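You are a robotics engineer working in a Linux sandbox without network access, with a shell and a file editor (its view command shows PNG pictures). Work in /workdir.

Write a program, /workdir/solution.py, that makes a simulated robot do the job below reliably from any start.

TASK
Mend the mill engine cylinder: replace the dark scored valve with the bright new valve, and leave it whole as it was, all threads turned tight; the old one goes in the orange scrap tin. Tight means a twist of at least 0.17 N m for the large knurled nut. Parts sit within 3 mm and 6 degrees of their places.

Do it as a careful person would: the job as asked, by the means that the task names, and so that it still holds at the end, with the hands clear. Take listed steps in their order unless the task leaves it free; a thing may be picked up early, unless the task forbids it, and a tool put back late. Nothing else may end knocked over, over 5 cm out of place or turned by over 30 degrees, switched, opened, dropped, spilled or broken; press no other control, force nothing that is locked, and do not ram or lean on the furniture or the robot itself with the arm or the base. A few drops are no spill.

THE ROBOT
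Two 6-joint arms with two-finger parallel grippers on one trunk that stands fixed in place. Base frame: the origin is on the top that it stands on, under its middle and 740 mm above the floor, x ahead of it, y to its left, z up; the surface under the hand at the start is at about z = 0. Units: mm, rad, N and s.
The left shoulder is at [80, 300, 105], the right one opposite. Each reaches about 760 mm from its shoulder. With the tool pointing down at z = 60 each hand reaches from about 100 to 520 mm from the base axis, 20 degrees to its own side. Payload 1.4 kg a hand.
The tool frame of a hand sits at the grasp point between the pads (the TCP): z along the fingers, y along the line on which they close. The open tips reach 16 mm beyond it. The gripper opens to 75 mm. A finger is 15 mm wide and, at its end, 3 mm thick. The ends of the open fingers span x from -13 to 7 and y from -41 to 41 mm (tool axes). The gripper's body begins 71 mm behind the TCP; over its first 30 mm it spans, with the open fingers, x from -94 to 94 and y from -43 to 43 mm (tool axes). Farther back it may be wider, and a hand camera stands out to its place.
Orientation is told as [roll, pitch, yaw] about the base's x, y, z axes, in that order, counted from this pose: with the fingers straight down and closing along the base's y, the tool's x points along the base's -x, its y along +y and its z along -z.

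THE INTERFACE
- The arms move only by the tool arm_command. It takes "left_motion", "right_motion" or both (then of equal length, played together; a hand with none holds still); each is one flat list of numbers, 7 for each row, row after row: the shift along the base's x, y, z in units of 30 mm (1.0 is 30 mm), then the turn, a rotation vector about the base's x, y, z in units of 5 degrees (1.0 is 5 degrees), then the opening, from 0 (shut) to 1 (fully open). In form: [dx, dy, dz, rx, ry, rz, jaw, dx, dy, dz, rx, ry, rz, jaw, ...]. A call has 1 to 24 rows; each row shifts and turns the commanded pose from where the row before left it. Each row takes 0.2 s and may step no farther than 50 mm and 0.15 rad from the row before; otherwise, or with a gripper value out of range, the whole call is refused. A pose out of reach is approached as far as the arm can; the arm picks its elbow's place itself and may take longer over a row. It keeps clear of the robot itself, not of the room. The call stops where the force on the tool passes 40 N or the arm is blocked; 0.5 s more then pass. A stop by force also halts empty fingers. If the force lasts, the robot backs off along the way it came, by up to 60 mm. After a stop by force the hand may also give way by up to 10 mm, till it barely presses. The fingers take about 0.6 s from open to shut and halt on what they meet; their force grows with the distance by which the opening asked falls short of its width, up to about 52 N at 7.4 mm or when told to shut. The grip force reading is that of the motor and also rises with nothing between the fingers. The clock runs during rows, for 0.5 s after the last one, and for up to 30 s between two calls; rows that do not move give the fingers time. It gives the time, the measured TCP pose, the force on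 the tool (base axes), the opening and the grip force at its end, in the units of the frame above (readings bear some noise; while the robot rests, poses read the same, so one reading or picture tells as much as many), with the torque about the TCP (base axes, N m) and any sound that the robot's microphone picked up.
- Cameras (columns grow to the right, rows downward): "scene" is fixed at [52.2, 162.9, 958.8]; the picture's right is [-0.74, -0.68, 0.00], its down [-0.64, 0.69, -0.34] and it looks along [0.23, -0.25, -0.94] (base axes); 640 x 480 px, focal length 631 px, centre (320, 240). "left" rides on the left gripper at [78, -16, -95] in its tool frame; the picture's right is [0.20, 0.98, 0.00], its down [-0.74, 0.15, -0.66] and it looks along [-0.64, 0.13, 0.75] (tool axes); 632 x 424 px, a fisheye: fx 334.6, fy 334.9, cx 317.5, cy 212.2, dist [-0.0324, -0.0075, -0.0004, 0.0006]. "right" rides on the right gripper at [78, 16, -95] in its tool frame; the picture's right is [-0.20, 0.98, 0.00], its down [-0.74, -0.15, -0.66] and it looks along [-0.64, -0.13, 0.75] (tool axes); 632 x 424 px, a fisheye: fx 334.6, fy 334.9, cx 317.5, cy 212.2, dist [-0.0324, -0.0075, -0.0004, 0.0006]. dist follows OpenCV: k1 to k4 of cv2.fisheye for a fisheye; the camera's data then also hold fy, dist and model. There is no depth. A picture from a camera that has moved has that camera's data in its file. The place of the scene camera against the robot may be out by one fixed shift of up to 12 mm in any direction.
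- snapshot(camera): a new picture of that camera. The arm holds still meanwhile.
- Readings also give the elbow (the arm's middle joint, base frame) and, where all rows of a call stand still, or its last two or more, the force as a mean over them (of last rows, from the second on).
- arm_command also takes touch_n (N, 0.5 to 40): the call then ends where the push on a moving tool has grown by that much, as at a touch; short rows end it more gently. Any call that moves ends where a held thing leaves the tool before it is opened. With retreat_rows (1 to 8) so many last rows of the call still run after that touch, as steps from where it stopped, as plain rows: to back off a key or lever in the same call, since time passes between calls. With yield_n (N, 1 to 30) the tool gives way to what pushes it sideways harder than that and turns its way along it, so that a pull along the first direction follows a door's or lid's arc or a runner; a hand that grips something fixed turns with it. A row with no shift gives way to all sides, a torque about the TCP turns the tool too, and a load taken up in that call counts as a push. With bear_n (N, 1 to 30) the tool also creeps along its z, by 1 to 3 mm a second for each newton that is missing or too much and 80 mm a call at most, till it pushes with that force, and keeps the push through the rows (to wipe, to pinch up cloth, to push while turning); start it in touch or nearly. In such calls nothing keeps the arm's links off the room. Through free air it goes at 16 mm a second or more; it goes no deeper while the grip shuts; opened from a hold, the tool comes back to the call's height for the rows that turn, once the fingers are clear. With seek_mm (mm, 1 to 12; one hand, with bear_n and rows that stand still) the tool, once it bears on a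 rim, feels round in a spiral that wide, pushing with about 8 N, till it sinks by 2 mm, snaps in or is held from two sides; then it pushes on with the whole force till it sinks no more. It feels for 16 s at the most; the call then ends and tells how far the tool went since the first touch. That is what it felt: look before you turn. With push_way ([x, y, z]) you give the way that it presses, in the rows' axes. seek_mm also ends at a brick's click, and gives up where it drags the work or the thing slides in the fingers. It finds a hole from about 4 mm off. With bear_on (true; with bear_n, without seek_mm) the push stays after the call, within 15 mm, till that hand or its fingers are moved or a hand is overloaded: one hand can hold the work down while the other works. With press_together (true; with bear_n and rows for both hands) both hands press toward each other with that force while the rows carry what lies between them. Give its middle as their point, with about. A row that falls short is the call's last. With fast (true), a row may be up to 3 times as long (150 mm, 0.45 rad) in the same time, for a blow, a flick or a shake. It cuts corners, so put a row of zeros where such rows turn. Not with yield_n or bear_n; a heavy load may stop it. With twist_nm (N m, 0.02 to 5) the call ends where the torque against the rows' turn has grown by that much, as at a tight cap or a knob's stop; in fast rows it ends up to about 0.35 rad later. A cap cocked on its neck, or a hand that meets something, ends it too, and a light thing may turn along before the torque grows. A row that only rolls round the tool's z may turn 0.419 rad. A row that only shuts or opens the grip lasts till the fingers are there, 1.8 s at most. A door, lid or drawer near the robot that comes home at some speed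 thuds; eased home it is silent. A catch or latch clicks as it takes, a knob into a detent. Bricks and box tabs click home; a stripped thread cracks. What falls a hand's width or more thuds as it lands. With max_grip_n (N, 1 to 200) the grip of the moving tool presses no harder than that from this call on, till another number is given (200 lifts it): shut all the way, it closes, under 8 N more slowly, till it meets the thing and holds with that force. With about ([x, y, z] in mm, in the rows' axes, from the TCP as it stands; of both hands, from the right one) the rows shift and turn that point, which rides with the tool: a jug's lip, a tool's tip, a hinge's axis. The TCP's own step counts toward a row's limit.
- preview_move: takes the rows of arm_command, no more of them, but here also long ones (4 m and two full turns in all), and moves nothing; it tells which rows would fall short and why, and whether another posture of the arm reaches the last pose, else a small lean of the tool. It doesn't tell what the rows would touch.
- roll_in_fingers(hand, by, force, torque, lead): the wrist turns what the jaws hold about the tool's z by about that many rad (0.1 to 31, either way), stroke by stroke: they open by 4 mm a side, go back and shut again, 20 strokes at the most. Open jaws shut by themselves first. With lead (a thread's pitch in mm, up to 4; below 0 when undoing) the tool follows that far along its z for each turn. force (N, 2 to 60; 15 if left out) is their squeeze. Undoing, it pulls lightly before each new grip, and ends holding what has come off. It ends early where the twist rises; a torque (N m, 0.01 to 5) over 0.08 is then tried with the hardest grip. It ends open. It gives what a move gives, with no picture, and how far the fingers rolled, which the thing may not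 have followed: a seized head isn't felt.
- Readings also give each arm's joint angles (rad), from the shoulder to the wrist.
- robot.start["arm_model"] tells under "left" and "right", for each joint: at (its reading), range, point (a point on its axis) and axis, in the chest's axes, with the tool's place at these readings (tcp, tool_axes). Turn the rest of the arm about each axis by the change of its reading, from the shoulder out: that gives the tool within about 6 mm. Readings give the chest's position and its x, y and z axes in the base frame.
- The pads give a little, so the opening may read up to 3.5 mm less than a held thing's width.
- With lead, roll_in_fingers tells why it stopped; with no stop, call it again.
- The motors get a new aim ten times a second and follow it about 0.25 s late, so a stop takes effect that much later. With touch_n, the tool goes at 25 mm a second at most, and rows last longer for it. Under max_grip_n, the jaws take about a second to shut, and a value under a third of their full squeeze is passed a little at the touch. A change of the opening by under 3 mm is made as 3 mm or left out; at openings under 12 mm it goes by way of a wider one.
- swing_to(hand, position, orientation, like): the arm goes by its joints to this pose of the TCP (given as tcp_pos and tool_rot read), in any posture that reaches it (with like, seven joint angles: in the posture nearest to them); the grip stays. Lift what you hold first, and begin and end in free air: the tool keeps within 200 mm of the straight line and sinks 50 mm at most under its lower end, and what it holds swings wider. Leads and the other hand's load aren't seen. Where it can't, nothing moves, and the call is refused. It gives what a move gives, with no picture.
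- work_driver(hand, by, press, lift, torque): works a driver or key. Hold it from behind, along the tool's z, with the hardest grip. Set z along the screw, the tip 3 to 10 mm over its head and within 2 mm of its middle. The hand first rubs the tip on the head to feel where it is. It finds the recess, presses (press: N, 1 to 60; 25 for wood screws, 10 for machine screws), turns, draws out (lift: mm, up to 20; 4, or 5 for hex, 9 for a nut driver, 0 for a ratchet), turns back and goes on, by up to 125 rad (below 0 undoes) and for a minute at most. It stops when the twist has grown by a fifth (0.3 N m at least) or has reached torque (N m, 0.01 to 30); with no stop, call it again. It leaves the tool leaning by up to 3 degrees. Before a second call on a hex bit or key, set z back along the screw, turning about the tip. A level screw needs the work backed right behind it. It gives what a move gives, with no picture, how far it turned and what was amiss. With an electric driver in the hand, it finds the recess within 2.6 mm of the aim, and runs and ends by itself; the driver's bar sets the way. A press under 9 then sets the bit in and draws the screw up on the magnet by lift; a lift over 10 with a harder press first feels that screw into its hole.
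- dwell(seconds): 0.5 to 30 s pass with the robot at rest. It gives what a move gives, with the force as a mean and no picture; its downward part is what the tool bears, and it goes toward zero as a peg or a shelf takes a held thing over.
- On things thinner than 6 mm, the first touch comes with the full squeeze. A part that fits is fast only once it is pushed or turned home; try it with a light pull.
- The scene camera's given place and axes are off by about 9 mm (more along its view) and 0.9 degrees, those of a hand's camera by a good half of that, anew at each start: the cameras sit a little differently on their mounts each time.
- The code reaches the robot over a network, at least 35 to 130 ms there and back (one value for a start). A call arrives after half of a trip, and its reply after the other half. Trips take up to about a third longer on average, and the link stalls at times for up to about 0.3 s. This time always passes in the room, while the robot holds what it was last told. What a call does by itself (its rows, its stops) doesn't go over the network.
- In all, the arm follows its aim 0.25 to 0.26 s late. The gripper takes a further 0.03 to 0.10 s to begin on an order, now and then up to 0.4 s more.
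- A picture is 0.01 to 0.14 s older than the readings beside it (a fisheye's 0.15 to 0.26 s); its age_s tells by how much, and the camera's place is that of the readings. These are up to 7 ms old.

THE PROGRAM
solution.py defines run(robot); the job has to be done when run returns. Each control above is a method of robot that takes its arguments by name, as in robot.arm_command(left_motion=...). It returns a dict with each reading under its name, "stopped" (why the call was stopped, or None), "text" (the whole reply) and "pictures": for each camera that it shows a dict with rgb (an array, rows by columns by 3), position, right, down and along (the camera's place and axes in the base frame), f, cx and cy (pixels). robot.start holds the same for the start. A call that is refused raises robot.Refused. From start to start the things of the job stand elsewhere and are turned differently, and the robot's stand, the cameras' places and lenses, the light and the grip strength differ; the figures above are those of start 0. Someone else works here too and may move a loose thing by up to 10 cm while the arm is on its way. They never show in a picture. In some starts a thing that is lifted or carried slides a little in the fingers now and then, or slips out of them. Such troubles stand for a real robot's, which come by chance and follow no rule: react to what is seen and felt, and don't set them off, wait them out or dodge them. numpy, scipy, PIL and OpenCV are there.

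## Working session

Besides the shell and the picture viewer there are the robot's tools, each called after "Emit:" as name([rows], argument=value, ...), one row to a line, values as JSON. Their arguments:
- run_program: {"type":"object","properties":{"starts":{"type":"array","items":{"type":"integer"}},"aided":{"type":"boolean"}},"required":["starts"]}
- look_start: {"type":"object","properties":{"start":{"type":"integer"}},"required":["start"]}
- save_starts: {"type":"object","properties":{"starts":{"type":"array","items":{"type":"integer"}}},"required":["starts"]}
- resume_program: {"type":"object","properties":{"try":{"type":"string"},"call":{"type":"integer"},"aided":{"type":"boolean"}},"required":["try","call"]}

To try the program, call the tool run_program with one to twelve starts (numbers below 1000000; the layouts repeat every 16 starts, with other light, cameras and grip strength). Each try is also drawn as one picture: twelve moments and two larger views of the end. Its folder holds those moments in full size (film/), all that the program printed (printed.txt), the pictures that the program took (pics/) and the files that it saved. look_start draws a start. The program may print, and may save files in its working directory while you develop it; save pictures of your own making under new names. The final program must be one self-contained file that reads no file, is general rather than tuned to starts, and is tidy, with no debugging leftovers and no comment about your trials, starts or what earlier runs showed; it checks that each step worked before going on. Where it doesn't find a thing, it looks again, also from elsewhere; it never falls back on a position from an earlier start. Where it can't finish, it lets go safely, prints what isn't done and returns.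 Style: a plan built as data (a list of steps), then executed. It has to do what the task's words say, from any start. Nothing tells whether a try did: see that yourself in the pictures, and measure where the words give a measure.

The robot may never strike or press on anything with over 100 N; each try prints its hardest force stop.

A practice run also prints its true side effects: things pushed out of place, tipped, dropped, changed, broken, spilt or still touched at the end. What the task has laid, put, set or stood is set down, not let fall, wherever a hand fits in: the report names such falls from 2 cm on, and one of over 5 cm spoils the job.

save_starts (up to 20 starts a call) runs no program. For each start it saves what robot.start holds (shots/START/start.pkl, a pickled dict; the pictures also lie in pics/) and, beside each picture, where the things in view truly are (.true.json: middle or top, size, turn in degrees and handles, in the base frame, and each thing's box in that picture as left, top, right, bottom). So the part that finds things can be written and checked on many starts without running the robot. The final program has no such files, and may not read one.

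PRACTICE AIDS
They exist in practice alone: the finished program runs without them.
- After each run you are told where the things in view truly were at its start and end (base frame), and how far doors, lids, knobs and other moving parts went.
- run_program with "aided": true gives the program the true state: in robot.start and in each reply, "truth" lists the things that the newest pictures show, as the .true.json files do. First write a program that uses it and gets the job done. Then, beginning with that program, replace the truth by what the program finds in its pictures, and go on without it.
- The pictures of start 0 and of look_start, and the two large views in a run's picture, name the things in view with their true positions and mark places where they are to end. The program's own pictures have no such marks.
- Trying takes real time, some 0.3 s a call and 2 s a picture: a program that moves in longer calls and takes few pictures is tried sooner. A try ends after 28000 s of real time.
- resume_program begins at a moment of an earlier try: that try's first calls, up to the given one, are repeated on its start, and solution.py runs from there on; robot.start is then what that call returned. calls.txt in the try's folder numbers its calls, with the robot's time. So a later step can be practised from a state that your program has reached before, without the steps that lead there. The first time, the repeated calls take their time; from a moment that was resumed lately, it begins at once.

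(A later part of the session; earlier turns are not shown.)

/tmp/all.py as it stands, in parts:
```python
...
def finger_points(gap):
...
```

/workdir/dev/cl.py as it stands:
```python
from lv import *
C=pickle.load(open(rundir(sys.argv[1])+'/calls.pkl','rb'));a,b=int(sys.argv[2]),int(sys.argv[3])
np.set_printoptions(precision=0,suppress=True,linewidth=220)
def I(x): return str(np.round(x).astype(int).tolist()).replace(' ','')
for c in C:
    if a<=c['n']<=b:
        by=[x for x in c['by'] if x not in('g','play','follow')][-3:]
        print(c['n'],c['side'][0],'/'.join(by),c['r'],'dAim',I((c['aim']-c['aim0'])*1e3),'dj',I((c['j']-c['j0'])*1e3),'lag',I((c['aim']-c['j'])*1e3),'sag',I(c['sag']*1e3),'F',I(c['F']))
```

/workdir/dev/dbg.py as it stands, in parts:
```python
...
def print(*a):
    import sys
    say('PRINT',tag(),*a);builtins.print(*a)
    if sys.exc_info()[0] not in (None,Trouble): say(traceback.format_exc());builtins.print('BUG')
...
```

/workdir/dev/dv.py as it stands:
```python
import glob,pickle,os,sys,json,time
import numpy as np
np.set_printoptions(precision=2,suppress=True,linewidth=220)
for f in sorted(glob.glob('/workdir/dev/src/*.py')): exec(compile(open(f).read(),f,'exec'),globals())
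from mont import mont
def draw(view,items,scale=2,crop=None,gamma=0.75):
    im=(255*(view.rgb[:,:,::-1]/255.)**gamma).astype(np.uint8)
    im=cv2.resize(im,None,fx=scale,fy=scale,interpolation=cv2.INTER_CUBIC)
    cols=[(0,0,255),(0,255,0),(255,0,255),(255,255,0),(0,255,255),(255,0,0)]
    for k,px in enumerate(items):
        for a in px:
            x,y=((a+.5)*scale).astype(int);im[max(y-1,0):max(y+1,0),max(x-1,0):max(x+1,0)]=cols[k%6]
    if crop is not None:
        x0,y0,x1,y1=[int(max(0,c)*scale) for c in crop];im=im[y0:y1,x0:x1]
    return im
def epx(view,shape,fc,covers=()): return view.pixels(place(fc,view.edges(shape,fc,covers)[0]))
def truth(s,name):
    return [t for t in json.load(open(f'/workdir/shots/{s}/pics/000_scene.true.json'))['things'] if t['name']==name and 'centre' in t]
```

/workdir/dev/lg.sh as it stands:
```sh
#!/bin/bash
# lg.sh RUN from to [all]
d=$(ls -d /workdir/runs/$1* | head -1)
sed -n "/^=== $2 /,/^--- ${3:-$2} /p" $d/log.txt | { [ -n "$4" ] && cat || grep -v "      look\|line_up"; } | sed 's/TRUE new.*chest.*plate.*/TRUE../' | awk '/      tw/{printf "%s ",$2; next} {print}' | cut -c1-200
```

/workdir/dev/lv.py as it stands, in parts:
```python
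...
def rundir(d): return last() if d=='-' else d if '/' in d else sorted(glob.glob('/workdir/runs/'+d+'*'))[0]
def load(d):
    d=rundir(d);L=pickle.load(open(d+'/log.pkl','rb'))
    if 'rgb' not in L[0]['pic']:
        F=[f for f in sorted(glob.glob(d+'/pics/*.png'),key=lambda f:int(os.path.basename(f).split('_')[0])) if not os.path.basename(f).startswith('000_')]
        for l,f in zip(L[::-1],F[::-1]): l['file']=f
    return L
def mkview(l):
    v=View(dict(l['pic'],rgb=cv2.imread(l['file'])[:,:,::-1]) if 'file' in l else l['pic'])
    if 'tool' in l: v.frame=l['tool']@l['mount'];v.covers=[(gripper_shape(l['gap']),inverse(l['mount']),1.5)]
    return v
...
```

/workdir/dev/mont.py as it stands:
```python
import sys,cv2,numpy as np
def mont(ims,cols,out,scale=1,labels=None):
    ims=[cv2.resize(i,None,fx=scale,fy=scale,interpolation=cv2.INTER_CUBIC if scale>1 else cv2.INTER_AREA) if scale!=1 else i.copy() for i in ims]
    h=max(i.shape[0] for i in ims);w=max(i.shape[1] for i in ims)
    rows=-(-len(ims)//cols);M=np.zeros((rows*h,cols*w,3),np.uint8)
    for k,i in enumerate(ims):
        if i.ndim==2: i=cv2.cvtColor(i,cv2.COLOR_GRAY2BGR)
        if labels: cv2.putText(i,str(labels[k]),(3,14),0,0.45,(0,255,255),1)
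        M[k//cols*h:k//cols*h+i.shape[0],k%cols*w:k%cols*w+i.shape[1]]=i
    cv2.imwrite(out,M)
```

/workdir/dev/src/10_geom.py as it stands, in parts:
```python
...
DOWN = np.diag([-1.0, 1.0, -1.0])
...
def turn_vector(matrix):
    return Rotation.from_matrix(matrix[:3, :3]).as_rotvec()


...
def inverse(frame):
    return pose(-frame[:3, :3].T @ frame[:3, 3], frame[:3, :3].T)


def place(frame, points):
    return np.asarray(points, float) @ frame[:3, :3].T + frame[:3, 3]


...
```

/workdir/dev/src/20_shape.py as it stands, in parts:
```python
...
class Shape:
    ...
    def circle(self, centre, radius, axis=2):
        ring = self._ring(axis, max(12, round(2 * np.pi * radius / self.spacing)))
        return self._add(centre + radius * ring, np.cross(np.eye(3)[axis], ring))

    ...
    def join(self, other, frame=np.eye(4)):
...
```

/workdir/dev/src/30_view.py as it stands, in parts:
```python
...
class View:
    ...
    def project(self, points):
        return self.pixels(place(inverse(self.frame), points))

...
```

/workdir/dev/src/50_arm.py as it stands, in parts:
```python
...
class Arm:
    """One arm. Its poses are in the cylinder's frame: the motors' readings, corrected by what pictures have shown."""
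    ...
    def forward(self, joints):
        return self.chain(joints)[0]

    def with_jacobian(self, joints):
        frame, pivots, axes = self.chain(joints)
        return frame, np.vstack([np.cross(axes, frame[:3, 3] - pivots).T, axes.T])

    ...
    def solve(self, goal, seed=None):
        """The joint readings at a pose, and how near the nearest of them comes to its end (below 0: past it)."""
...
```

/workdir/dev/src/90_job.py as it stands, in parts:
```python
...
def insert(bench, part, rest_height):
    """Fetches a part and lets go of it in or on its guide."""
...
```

```bash
cd /workdir/dev; cat > fm.py <<'EOF'
import pickle,glob,sys,numpy as np
for d in sorted(glob.glob('/workdir/runs/'+sys.argv[1]+'*')):
    C=pickle.load(open(d+'/calls.pkl','rb'))
    B=sorted(C,key=lambda c:-np.linalg.norm(c['F']))[:3]
    print(d[-8:],'; '.join('#%d %s %s'%(c['n'],c['F'].round().astype(int).tolist(),'/'.join([x for x in c['by'] if x not in('g','play','follow')][-3:])) for c in B))
EOF
python fm.py 029; ./lg.sh 029_start211 8 8 | cut -c1-150 | head -40;  ./lg.sh 029_start218 5 5 | cut -c1-150 | head -30
```

```text
start208 #516 [0, -3, 7] ease_in/touch_down/slide; #322 [-1, 0, 7] put_down/touch_down/slide; #371 [1, -2, 6] ease_in/touch_down/slide
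start209 #95 [1, 0, -8] take_off/unscrew/rises_when_pulled; #113 [1, 0, 7] put_down/touch_down/slide; #195 [0, 0, -6] take_off/unscrew/rises_when_pulled
start210 #556 [1, -1, 6] ease_in/touch_down/slide; #85 [0, 0, -6] take_off/unscrew/rises_when_pulled; #168 [-1, 1, -6] take_off/unscrew/rises_when_pulled
start211 #820 [2, 0, 6] ease_in/line_up/settle; #444 [-2, 2, -5] ease_in/line_up/settle; #843 [2, -1, 6] ease_in/touch_down/slide
start212 #182 [-1, 0, -8] take_off/unscrew/rises_when_pulled; #470 [1, 0, 7] ease_in/touch_down/slide; #103 [0, 0, 7] put_down/touch_down/slide
start213 #87 [-1, 1, -8] take_off/unscrew/rises_when_pulled; #180 [-1, 0, -8] take_off/unscrew/rises_when_pulled; #432 [1, -2, 6] ease_in/touch_down/slide
start215 #510 [-10, 0, 12] grasp/line_up/settle; #524 [-9, 0, 13] grasp/line_up/settle; #525 [-9, 0, 13] grasp/line_up/settle
start217 #194 [-2, 1, -8] take_off/unscrew/rises_when_pulled; #639 [2, 0, 7] ease_in/touch_down/slide; #97 [0, -1, -7] take_off/unscrew/rises_when_pulled
start218 #105 [-2, 1, -10] take_off/unscrew/rises_when_pulled; #212 [1, -1, 8] put_down/touch_down/slide; #191 [0, -1, -7] take_off/unscrew/rises_when_pulled
start219 #89 [0, -2, -6] take_off/unscrew/rises_when_pulled; #372 [-3, 3, -5] grasp/rise/slide; #174 [-1, 0, -6] take_off/unscrew/rises_when_pulled
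start221 #72 [-2, 1, -7] take_off/unscrew/rises_when_pulled; #170 [-2, 0, -7] take_off/unscrew/rises_when_pulled; #89 [2, 0, 6] put_down/touch_down/slide
start223 #95 [0, -2, -9] take_off/unscrew/rises_when_pulled; #190 [0, -1, -9] take_off/unscrew/rises_when_pulled; #450 [0, 0, 8] ease_in/touch_down/slide
=== 8 put_back chest #364 t=441 real 880
    watch #367 t=446 RAISED the chest is not where it should be
  grasp #367 t=446 RAISED the chest is not where it should be
  insert #367 t=446 RAISED the chest is not where it should be
PRINT #367 t=446 put_back: the chest is not where it should be
    work_out_pose #373 t=456 2 [ -28.9 -182.9   10.9]/88.6/0.1 0.87 sup 199
  inspect #373 t=456 chest [ -72.1 -130.3   10. ] left [ -28.9 -182.9   10. ]/88.6/0.0 
    watch #376 t=461 chest [ -30.5 -182.9   11. ]/88.8/0.1 
    watch #378 t=462 chest [ -28.9 -182.7   10.1]/88.6/0.1 
    watch #381 t=465 chest [ -28.8 -181.8   10.1]/88.8/0.2 
    close_on #387 t=470 l p[ -28.4 -181.3   19.4] z[-0.4 -0.3] yaw89 F[-0.  2.  0.] Tz0.00 gap49.6/50 
  grasp #389 t=472 chest l p[ -30.1 -181.6   59.9] z[-0.9 -0.1] yaw88 F[ 1.  0. -5.] Tz0.02 gap49.6/50 
  insert #447 t=517 RAISED the left hand is held up
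PRINT #447 t=517 put_back: the left hand is held up
    touch_down #501 t=558 3.8 l p[  0.9   0.7 139.8] z[0.7 1. ] yaw-0 F[-0. -2. -0.] Tz0.02 gap49.6/50 [  0.6   1.  130.8]/-0.0/1.0 
    touch_down #515 t=569 3.7 l p[  1.3   0.6 139.7] z[0.4 0.7] yaw-0 F[ 0. -2. -0.] Tz-0.01 gap49.6/50 [  0.9   0.8 130.7]/-0.2/0.7 
    touch_down #537 t=586 -6.6 l p[  1.8   0.3 129.5] z[-0.4  0.3] yaw-0 F[ 0. -1. -3.] Tz-0.03 gap49.6/50 [  1.3   0.5 120.4]/-0.2/0.3 
    touch_down #543 t=594 -0.5 l p[  0.8   0.6 100.5] z[0.2 0.5] yaw0 F[ 1. -1. -0.] Tz0.02 gap49.6/50 [ 0.4  0.8 91.5]/0.1/0.4 
    let_go #544 t=595 l p[  0.7   0.3 100.8] z[0.  0.5] yaw-0 F[ 0. -0.  0.] Tz-0.03 gap66.6/0
  insert #544 t=595 chest 
    seating_error #548 t=601 0.15 [ 0.4 -0.2 91.3]/-0.2/0.1 
--- 8 True #548 t=601 cyl [303.4  68.3] -91.8 off [ 18  15 -30 -49   1 -11   0   0   0   0   0   0] 
=== 5 take_off chest #239 t=288 real 576
    close_on #255 t=303 l p[ -0.4   0.2 100.9] z[ 0.  -0.2] yaw-0 F[0. 2. 0.] Tz0.01 gap49.8/50 
  grasp #267 t=314 chest l p[  2.3   2.1 153.6] z[-0.1 -0.5] yaw-0 F[-1. -0. -5.] Tz-0.01 gap49.8/50 
    touch_down #271 t=322 8.0 l p[   9.8 -127.2   27.3] z[0.1 0.9] yaw54 F[-2.  2.  4.] Tz-0.02 gap49.8/50 [  10.3 -126.    18.1]/54.0/1.3 
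  put_down #271 t=322 RAISED something lies where the chest was to go
PRINT #271 t=322 take_off: something lies where the chest was to go
    touch_down #278 t=337 0.4 l p[ 12.  120.8  31.8] z[0.3 0. ] yaw54 F[ 1. -2.  1.] Tz0.01 gap49.8/49 [ 12.5 121.8  22.5]/53.8/0.6 
    let_go #279 t=338 l p[ 12.3 119.6  32.4] z[0.3 0. ] yaw54 F[-1.  1. -1.] Tz0.06 gap63.8/0
  put_down #280 t=340 l p[ 11.6 120.4  81.4] z[0.5 0. ] yaw54 F[ 0.  0. -2.] Tz-0.04 gap63.8/0 
    watch #281 t=340 chest [ 10.1 121.5  21.9]/53.4/0.7 
--- 5 True #281 t=340 cyl [291.8 120.8] -91.3 off [  9  18 -17   7   8 -17   0   0   0   0   0   0] 
```

```bash
cd /workdir/dev; python cl.py 029_start211 390 420 | cut -c1-170; ./lg.sh 029_start211 8 8 all | sed -n '/grasp #389/,/insert #447/p' | cut -c1-150;  ./lg.sh 029_start215 7 7 all | sed -n '/#49[0-9]/,/#53[0-9]/p' | cut -c1-150 | head -30; cat lv.py | head -40
```

```text
390 l put_back/insert/travel True dAim [-226,500,-907,382,10,-1770] dj [-230,490,-908,382,-6,-1772] lag [-7,3,-24,10,8,-8] sag [-8,7,-5,-5,2,-5] F [-2,0,-4]
392 l insert/ease_in/slide True dAim [-8,23,7,-1,8,15] dj [-8,19,-1,-2,3,5] lag [-7,7,-16,10,13,2] sag [-6,4,-7,-4,2,-4] F [0,1,-5]
394 l ease_in/line_up/settle True dAim [6,-11,19,3,6,0] dj [1,0,4,0,1,-1] lag [-2,-4,-1,13,18,3] sag [-6,4,-7,-4,2,-4] F [2,0,-3]
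395 l ease_in/line_up/settle True dAim [1,-2,0,2,4,0] dj [-1,0,7,0,0,0] lag [0,-6,-8,15,22,3] sag [-6,4,-7,-4,2,-4] F [0,0,-4]
396 l ease_in/line_up/settle True dAim [2,-2,-10,2,5,1] dj [1,-1,1,1,3,1] lag [0,-7,-19,16,24,2] sag [-6,4,-7,-4,2,-4] F [2,-1,-3]
397 l ease_in/line_up/settle True dAim [0,-1,-5,2,3,0] dj [-1,2,-2,4,-2,-1] lag [1,-10,-22,14,28,4] sag [-6,4,-7,-4,2,-4] F [0,1,-4]
398 l ease_in/line_up/settle True dAim [2,-3,-4,-24,4,1] dj [6,-2,1,-16,6,3] lag [-2,-10,-27,7,27,1] sag [-6,4,-7,-4,2,-4] F [1,-1,-2]
399 l ease_in/line_up/settle True dAim [-10,-1,-5,12,0,-12] dj [-6,1,-1,2,-1,-2] lag [-7,-12,-31,16,27,-9] sag [-6,4,-7,-4,2,-4] F [1,0,-4]
400 l ease_in/line_up/settle True dAim [5,-2,-4,10,0,0] dj [1,1,-7,11,1,-2] lag [-3,-15,-29,16,27,-7] sag [-6,4,-7,-4,2,-4] F [0,1,-4]
401 l ease_in/line_up/settle True dAim [0,-2,28,1,0,9] dj [4,-1,7,1,7,2] lag [-6,-16,-7,16,20,0] sag [-6,4,-7,-4,2,-4] F [1,-1,-3]
402 l ease_in/line_up/settle True dAim [-5,-1,-10,1,-28,0] dj [-3,0,0,4,-12,1] lag [-9,-18,-17,13,4,-1] sag [-6,4,-7,-4,2,-4] F [0,0,-4]
403 l ease_in/line_up/settle True dAim [0,-2,-4,-24,7,0] dj [-2,0,-2,-18,-2,1] lag [-6,-20,-19,7,12,-2] sag [-6,4,-7,-4,2,-4] F [2,-2,-3]
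405 l ease_in/line_up/settle True dAim [6,-2,-5,9,3,-8] dj [5,-2,1,2,1,-3] lag [-5,-19,-25,14,15,-7] sag [-6,4,-7,-4,2,-4] F [1,0,-4]
406 l ease_in/line_up/settle True dAim [-5,0,-6,7,3,9] dj [-5,2,-10,12,0,2] lag [-6,-21,-20,10,17,0] sag [-6,4,-7,-4,2,-4] F [0,0,-4]
407 l ease_in/line_up/settle True dAim [5,-1,21,-20,2,0] dj [0,-4,6,-13,1,-1] lag [0,-19,-5,3,19,1] sag [-6,4,-7,-4,2,-4] F [2,-2,-2]
408 l ease_in/line_up/settle True dAim [3,30,-10,9,2,0] dj [6,3,1,1,2,2] lag [-4,8,-16,10,19,-1] sag [-6,4,-7,-4,2,-4] F [0,0,-4]
409 l ease_in/line_up/settle True dAim [-8,-11,-3,8,0,-9] dj [-6,3,-4,14,-1,-2] lag [-6,-6,-15,4,19,-9] sag [-6,4,-7,-4,2,-4] F [-1,1,-5]
410 l ease_in/line_up/settle True dAim [5,-3,0,-16,0,0] dj [4,0,-1,-10,-1,0] lag [-4,-9,-14,-3,20,-8] sag [-6,4,-7,-4,2,-4] F [0,2,-5]
411 l ease_in/line_up/settle True dAim [0,-3,13,8,1,0] dj [1,-2,4,-3,2,-1] lag [-5,-10,-4,9,20,-7] sag [-6,4,-7,-4,2,-4] F [1,0,-3]
412 l ease_in/line_up/settle True dAim [-5,-1,-10,6,0,9] dj [-4,1,-2,4,-1,5] lag [-6,-12,-12,11,21,-3] sag [-6,4,-7,-4,2,-4] F [0,0,-4]
413 l ease_in/line_up/settle True dAim [5,-2,0,4,0,-9] dj [4,-2,3,-2,1,-2] lag [-5,-13,-15,17,20,-10] sag [-6,4,-7,-4,2,-4] F [0,0,-4]
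414 l ease_in/line_up/settle True dAim [-5,0,-2,5,0,-1] dj [-5,1,-2,12,0,-4] lag [-6,-14,-15,9,19,-8] sag [-6,4,-7,-4,2,-4] F [-2,2,-4]
416 l ease_in/line_up/settle True dAim [11,-2,14,0,0,0] dj [5,-1,4,0,0,0] lag [1,-15,-4,10,20,-8] sag [-6,4,-7,-4,2,-4] F [0,0,-4]
417 l ease_in/line_up/settle True dAim [4,-1,-10,0,0,0] dj [2,-3,2,-2,0,-4] lag [2,-14,-17,11,20,-4] sag [-6,4,-7,-4,2,-4] F [1,-1,-3]
418 l ease_in/line_up/settle True dAim [2,0,-4,1,0,7] dj [3,-1,0,0,0,1] lag [1,-13,-21,13,20,2] sag [-6,4,-7,-4,2,-4] F [1,-2,-3]
419 l ease_in/line_up/settle True dAim [0,25,-4,1,1,1] dj [4,7,-3,5,3,3] lag [-3,4,-21,9,18,0] sag [-6,4,-7,-4,2,-4] F [-1,2,-5]
420 l ease_in/line_up/settle True dAim [-11,-12,-1,-20,-21,-10] dj [-7,1,-1,-12,-10,-2] lag [-7,-9,-22,1,7,-8] sag [-6,4,-7,-4,2,-4] F [-2,1,-5]
  grasp #389 t=472 chest l p[ -30.1 -181.6   59.9] z[-0.9 -0.1] yaw88 F[ 1.  0. -5.] Tz0.02 gap49.6/50 
      look #391 t=477 l 0.72 at [  2.7  -1.5 149.3] moved [ 1.9 -1.8  0.6] held -1.00 [0.5 0.1 9. ] [0.2 0.4]
      look #393 t=478 l 0.69 at [  2.    0.9 144. ] moved [ 0.6 -0.5  0.4] held -1.00 [0.4 0.1 9. ] [0.2 0.4]
      look #404 t=486 l 0.73 at [  1.1   1.1 141.6] moved [-1.7 -0.6 -0.5] held -1.00 [0.4 0.1 9. ] [0.2 0.4]
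      look #415 t=494 l 0.48 at [ -1.7   2.2 143.6] moved [-0.1  2.4  0.3] held -1.00 [0.4 0.1 9. ] [0.2 0.4]
      look #426 t=502 l 0.70 at [  1.5  -1.1 143.5] moved [ 1.4 -1.1 -0.4] held -1.00 [0.5 0.1 8.9] [0.2 0.4]
      look #437 t=510 l 0.71 at [  0.1   0.2 142.8] moved [-0.7  0.7 -0.1] held -1.00 [0.4 0.1 9. ] [0.2 0.3]
    line_up #447 t=517 RAISED the left hand is held up
  insert #447 t=517 RAISED the left hand is held up
      look #491 t=766 l 0.70 at [ -2.1  -0.9 126.8] moved [ 0.7  0.6 -0.1]
      look #493 t=771 l 0.73 at [  0.9  -2.6 155. ] moved [-1.  -0.5  1.4]
    seating_error #493 t=771 0.45 [-0.9 -0.4 91.4]/-0.1/2.2 
--- 7 True #493 t=771 cyl [298.1  82.7] -89.1 off [ -9  -2   0 -14  44  -6   0   0   0   0   0   0] 
from dv import *
def last(k=-1): return sorted(glob.glob('/workdir/runs/*'))[k]
def rundir(d): return last() if d=='-' else d if '/' in d else sorted(glob.glob('/workdir/runs/'+d+'*'))[0]
def load(d):
    d=rundir(d);L=pickle.load(open(d+'/log.pkl','rb'))
    if 'rgb' not in L[0]['pic']:
        F=[f for f in sorted(glob.glob(d+'/pics/*.png'),key=lambda f:int(os.path.basename(f).split('_')[0])) if not os.path.basename(f).startswith('000_')]
        for l,f in zip(L[::-1],F[::-1]): l['file']=f
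    return L
def mkview(l):
    v=View(dict(l['pic'],rgb=cv2.imread(l['file'])[:,:,::-1]) if 'file' in l else l['pic'])
    if 'tool' in l: v.frame=l['tool']@l['mount'];v.covers=[(gripper_shape(l['gap']),inverse(l['mount']),1.5)]
    return v
def marks(l):
    v=mkview(l);P=make_parts();sh=cylinder_shape();out=[];cov=[]
    if 'parts' not in l: return []
    for k,(f,fitted) in l['parts'].items():
        if k==l['held']: fc=inverse(l['mount'])@l['grip'];out.append(epx(v,P[k].shape,fc));cov=[(P[k].shape,fc,1.5)]
        elif fitted: sh.join(P[k].shape,f)
        elif f is not None: out.append(epx(v,P[k].shape,inverse(v.frame)@f))
    return [epx(v,sh,inverse(v.frame),cov)]+([np.vstack(out)] if out else [])
if __name__=='__main__':
    L=load(sys.argv[1]);ns=[int(x) for x in sys.argv[2].split(',')]
    sc=float(sys.argv[3]) if len(sys.argv)>3 else 1
    crop=[int(x) for x in sys.argv[4].split(',')] if len(sys.argv)>4 and sys.argv[4]!='-' else (0,0,640,480)
    S=[min(L,key=lambda l:abs(l['n']-n)) for n in ns]
    ims=[draw(mkview(l),marks(l) if len(sys.argv)<6 else [],sc,crop) for l in S]
    mont(ims,max(1,min(len(ims),1550//ims[0].shape[1])),'/tmp/a.png',1,[l['n'] for l in S])
```

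```bash
cd /workdir/dev; cat > /tmp/mm.py <<'EOF'
import sys;sys.path.insert(0,'/workdir/dev')
from dv import *
st=pickle.load(open('/workdir/shots/0/start.pkl','rb'))
class R: start=st
A=Arm(R,'left');np.set_printoptions(precision=1,suppress=True,linewidth=200)
for d in sorted(glob.glob('/workdir/runs/029*')):
    C=[c for c in pickle.load(open(d+'/calls.pkl','rb')) if c['side']=='left']
    T0=A.forward(C[0]['j0']);first=next((i for i,c in enumerate(C) if c['r'] is False),len(C))
    X=[];Y=[]
    for c in C[:first]:
        if 'travel' not in c['by'] and 'settle' not in c['by'] and not('slide' in c['by'] and 'touch_down' not in c['by']): continue
        if c['held'] in('chest','plate'): continue
        P=c['path'];prev=P[-2] if len(P)>1 else c['aim0'];da=c['aim']-prev;dj=c['j']-c['j0']
        T,J=A.with_jacobian(c['j']);Ji=np.linalg.inv(J);M=np.c_[Ji[:,:3],Ji[:,3:]@T[:3,:3]*1e-3]*1e3
        for k in range(6):
            if abs(da[k])>0.006 and dj[k]*np.sign(da[k])>0.004:
                X.append(np.r_[M[k],np.eye(6)[k]*np.sign(da[k]),np.eye(6)[k]]);Y.append((c['aim']-c['j'])[k]*1e3)
    X=np.array(X);Y=np.array(Y);out=[]
    for cols in (range(6,18),range(12),range(18)):
        x=X[:,cols];w=np.ones(len(Y))
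        for _ in range(8):
            p=np.linalg.solve((x.T*w)@x+.05*np.eye(x.shape[1]),(x.T*w)@Y);r=Y-x@p;w=1/(1+(r/6)**2)
        out.append((p,np.sqrt(np.mean(r**2)),np.median(np.abs(r))))
    print(d[-3:],'p0',T0[:3,3],'E0',turn_vector(DOWN.T@T0[:3,:3])*1e3,'| fit',out[1][0][:6],'F',out[1][0][6:],'rms',['%.1f/%.1f'%o[1:] for o in out])
EOF
python /tmp/mm.py
```

```text
208 p0 [397.7 295.4 123.1] E0 [ 7.1 13.9 -1. ] | fit [ 0.1 -1.  -1.7  1.7 -1.1  3.5] F [2.1 9.7 9.8 5.6 2.  4.9] rms ['6.5/3.5', '6.2/3.6', '5.8/2.9']
209 p0 [396.6 295.1 110.9] E0 [ 9.  16.9 -2. ] | fit [-0.4 -0.5 -2.1  1.5  0.4 -1.5] F [2.3 7.2 9.9 6.7 1.9 3.8] rms ['4.4/2.9', '4.4/3.0', '4.3/3.0']
210 p0 [397.4 294.9 112.9] E0 [ 9.  15.9 -2. ] | fit [ 1.  -0.8 -0.4  2.1  3.1  3.5] F [ 3.6  9.2 10.9  7.5  2.2  3.5] rms ['6.1/2.8', '4.7/2.7', '4.7/2.4']
211 p0 [395.  294.8 116.3] E0 [ 9.1 22.8 -3. ] | fit [ 2.2 -0.8 -1.1  1.1  1.9  1.3] F [1.4 8.8 8.  3.7 1.4 5.2] rms ['5.8/3.3', '4.9/3.0', '4.6/2.8']
212 p0 [396.8 295.3 114.5] E0 [ 7.  16.8 -1. ] | fit [ 0.5 -0.2 -1.1  1.9 -0.3  0.6] F [1.3 9.4 8.  5.3 2.2 2.8] rms ['4.8/2.8', '4.7/2.7', '4.6/2.7']
213 p0 [396.7 294.9 112.9] E0 [ 6.9 18.8 -1.9] | fit [ 0.3 -1.6  0.2  2.  -4.6 -2.2] F [1.4 9.5 9.  8.  4.5 3.9] rms ['7.2/4.0', '5.8/3.7', '5.7/3.3']
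215 p0 [396.3 295.2 120.7] E0 [ 8.1 19.9 -3. ] | fit [ 0.1 -1.1 -0.2  0.5 -1.9 -1.7] F [ 2.1 10.8  7.5  3.9 -0.4  3.7] rms ['5.1/3.2', '5.0/3.5', '4.8/2.9']
217 p0 [396.5 294.9 113.2] E0 [ 7.  16.9 -0. ] | fit [ 0.3 -0.3 -0.6  2.2 -2.4  2.8] F [ 1.9 10.6  9.2  4.9  5.1  5.8] rms ['4.7/2.6', '4.4/2.6', '4.4/2.6']
218 p0 [397.2 295.5 113.2] E0 [ 7.  15.9 -1.9] | fit [-0.6  0.3 -0.9 -1.5 -0.8  1. ] F [ 0.9 11.3  8.1  5.9  4.3  6.5] rms ['6.8/3.7', '6.7/4.0', '6.4/3.5']
219 p0 [397.3 295.7 112.7] E0 [ 7.1 15.7 -2.9] | fit [ 1.4 -0.4 -1.3 -0.1  1.9  1.2] F [ 0.1 10.9  8.3  7.   0.5  5.7] rms ['5.4/2.9', '4.5/2.6', '4.3/2.7']
221 p0 [397.9 295.  112.2] E0 [ 7.  13.8 -2. ] | fit [-0.2  0.2 -0.4 -1.3  0.1 -1.4] F [-0.6 10.2 10.4  8.   2.5  5.4] rms ['4.0/2.9', '4.2/2.8', '3.9/2.6']
223 p0 [393.8 295.5 122.2] E0 [ 7.1 30.9 -2.1] | fit [ 0.5 -0.5  0.5  1.5 -1.9  2.5] F [0.5 7.2 9.8 5.2 4.  4.5] rms ['4.2/2.7', '4.1/2.6', '3.8/2.4']
```

```bash
cd /workdir/dev; ./lg.sh 029_start215 8 8 all | head -24 | cut -c1-150; python cl.py 029_start215 495 512 | cut -c1-170; python lv.py 029_start215 496,501,512 0.8
```

```text
=== 8 put_back chest #493 t=771 real 1350
      look #496 t=776 l 0.61 at [  -9.2 -127.3   65.4] moved [-0.9  0.5 -1.7]
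    watch #496 t=776 chest [  -9.  -126.8    8.7]/46.7/0.4 
      look #498 t=778 l 0.62 at [  -9.4 -127.7   40.3] moved [-0.3 -0.4 -1.6]
    watch #498 t=778 chest [  -8.9 -126.7    8.5]/46.8/0.4 
    line_up #498 t=778 miss [-0.1  0.4 -1.3 -0.3  0.1  0.1]
      look #500 t=779 l 0.57 at [  -8.5 -127.7   21.4] moved [-0.1 -0.3 -0.9]
    watch #500 t=779 chest [  -8.8 -127.2    9.1]/46.8/0.3 
      look #511 t=788 l 0.54 at [  -8.3 -127.4   21.3] moved [ 0.3 -0.1 -0.5]
    watch #511 t=788 chest [  -8.9 -127.2    9.1]/46.8/0.2 
      look #522 t=797 l 0.56 at [  -8.  -127.6   21.4] moved [ 0.2 -0.5 -0.9]
    watch #522 t=797 chest [  -8.9 -127.3    8.7]/46.8/0.4 
      look #533 t=806 l 0.56 at [  -8.3 -127.    20.7] moved [-0.3  0.5 -1.5]
    watch #533 t=806 chest [  -8.9 -127.6    8.9]/46.9/0.4 
      look #544 t=815 l 0.54 at [  -8.5 -126.7   20.6] moved [ 0.1 -0.  -0.7]
    watch #544 t=815 chest [  -9.  -127.7    9.1]/46.8/0.1 
    line_up #554 t=823 miss [-1.3 -1.7 -1.7 -0.7  0.5  0. ]
    close_on #555 t=825 l p[ -10.2 -128.1   18.6] z[4.  3.4] yaw47 F[-1. -1. 11.] Tz0.00 gap49.8/59 
      look #557 t=827 l 0.70 at [ -12.9 -127.9   56.5] moved [ 0.1 -0.6 -2.4] held -1.00 [-0.1  0.3  8.3] [-5.2 -0.7]
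  grasp #557 t=827 chest l p[ -12.9 -127.9   56.5] z[3.  3.1] yaw47 F[-1. -0. -4.] Tz0.03 gap49.8/59 
      look #559 t=833 l 0.70 at [  0.8  -1.3 151.6] moved [ 0.5 -0.9  1.8] held -1.00 [-0.2  0.3  8.3] [-5.2 -0.7]
      look #561 t=834 l 0.71 at [  0.3  -0.2 142.1] moved [ 0.5 -0.5  0. ] held -1.00 [-0.2  0.3  8.3] [-5.2 -0.7]
      look #572 t=843 l 0.68 at [ -1.8   0.1 141.1] moved [-0.9  1.3 -0. ] held -1.00 [-0.1  0.3  8.2] [-5.2 -0.7]
      look #581 t=850 l 0.70 at [ -1.   -0.3 143.1] moved [-0.3  0.  -0.6] held -1.00 [-0.1  0.3  8.2] [-5.2 -0.7]
495 l fetch/grasp/travel True dAim [397,-348,738,-472,31,-382] dj [393,-343,732,-468,29,-373] lag [10,22,-2,-7,7,-3] sag [8,4,-14,3,2,7] F [0,1,0]
497 l fetch/grasp/slide True dAim [-4,23,77,-106,-17,-5] dj [-3,25,78,-107,-5,-4] lag [9,20,-4,-6,-5,-4] sag [7,5,-14,2,2,6] F [0,0,0]
499 l fetch/grasp/slide True dAim [-4,35,55,-90,-3,0] dj [1,30,52,-86,0,-3] lag [3,25,-1,-10,-8,-1] sag [7,6,-13,2,2,6] F [-2,1,6]
501 l grasp/line_up/settle True dAim [-3,8,2,-4,-2,15] dj [0,0,0,-1,0,4] lag [0,33,1,-13,-10,10] sag [7,8,-12,1,2,6] F [-3,0,6]
502 l grasp/line_up/settle True dAim [-3,8,2,-3,-2,-9] dj [0,2,-1,0,0,-2] lag [-3,39,4,-16,-12,3] sag [7,8,-12,1,2,6] F [-3,1,8]
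503 l grasp/line_up/settle True dAim [-3,7,3,-3,-2,0] dj [1,0,0,0,1,1] lag [-6,46,7,-20,-15,2] sag [7,8,-12,1,2,6] F [-5,1,9]
504 l grasp/line_up/settle True dAim [-3,2,3,-3,-3,0] dj [-1,0,1,-1,-1,-1] lag [-9,48,9,-22,-17,3] sag [7,8,-12,1,2,6] F [-5,2,10]
505 l grasp/line_up/settle True dAim [-3,0,2,-2,-2,9] dj [0,0,0,0,0,2] lag [-11,48,11,-24,-19,11] sag [7,8,-12,1,2,6] F [-6,2,9]
506 l grasp/line_up/settle True dAim [-2,0,2,-2,-2,0] dj [1,-2,2,-2,1,4] lag [-14,50,11,-25,-22,7] sag [7,8,-12,1,2,6] F [-6,0,9]
507 l grasp/line_up/settle True dAim [-3,-2,0,-1,-3,-9] dj [0,1,-1,0,0,-2] lag [-16,48,11,-26,-25,0] sag [7,8,-12,1,2,6] F [-7,1,11]
508 l grasp/line_up/settle True dAim [-2,1,1,-1,-3,-1] dj [-2,1,-1,1,-3,-1] lag [-17,47,13,-28,-25,0] sag [7,8,-12,1,2,6] F [-10,1,12]
509 l grasp/line_up/settle True dAim [0,1,2,-2,0,0] dj [0,-1,1,-1,0,0] lag [-16,49,14,-29,-26,1] sag [7,8,-12,1,2,6] F [-9,0,13]
510 l grasp/line_up/settle True dAim [0,-1,1,-1,-1,0] dj [0,0,0,0,0,0] lag [-16,48,15,-30,-26,1] sag [7,8,-12,1,2,6] F [-10,0,12]
512 l grasp/line_up/settle True dAim [0,0,3,-2,0,12] dj [0,0,0,0,0,2] lag [-17,48,18,-32,-27,10] sag [7,8,-12,1,2,6] F [-8,0,12]
```

View /tmp/a.png

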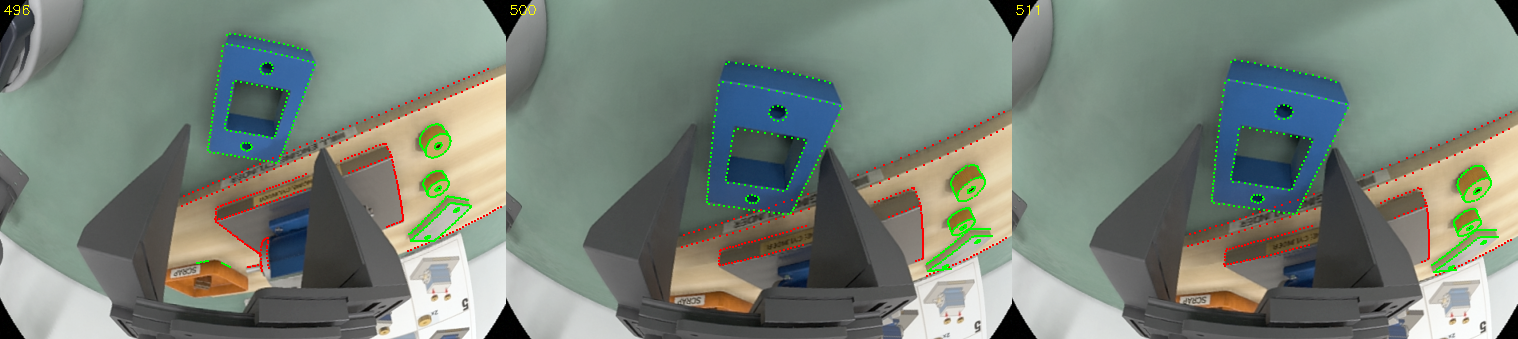

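```bash
cd /workdir/dev; cat > /tmp/gb.py <<'EOF'
import sys;sys.path.insert(0,'/workdir/dev')
from lv import *
st=pickle.load(open('/workdir/shots/0/start.pkl','rb'))
class R: start=st
ims=[]
for run,idx in (('029_start215',0),('029_start215',1),('029_start218',2)):
    L=[l for l in load(run) if l['side']=='scene'];C=pickle.load(open(rundir(run)+'/calls.pkl','rb'))
    l=L[idx];v=mkview(l);im=cv2.resize(v.rgb[:,:,::-1],None,fx=3,fy=3,interpolation=cv2.INTER_CUBIC);im=(255*(im/255.)**.6).astype(np.uint8)
    A=Arm(R,'left');c=[c for c in C if c['side']=='left' and c['n']<=l['n']];j=c[-1]['j'] if c else C[0]['j0']
    T=A.forward(j)
    for x,y,z,r in A.balls:
        p=place(T,(x,y,z));q=(v.project(p)+.5)*3;cv2.circle(im,tuple(q.astype(int).tolist()),int(3*r*v.focal[0]/place(inverse(v.frame),p)[2]),(0,255,0),1)
    for q in (v.project(place(T,finger_points(75)))+.5)*3: cv2.circle(im,tuple(q.astype(int).tolist()),2,(0,0,255),-1)
    q=((v.project(place(T,(0,0,-70)))+.5)*3).astype(int);im=cv2.copyMakeBorder(im,300,300,300,300,0)[q[1]+20:q[1]+580,q[0]+40:q[0]+560];ims.append(im)
cv2.imwrite('/tmp/a.png',np.hstack(ims))
EOF
python /tmp/gb.py
```

```text
(no output)
```

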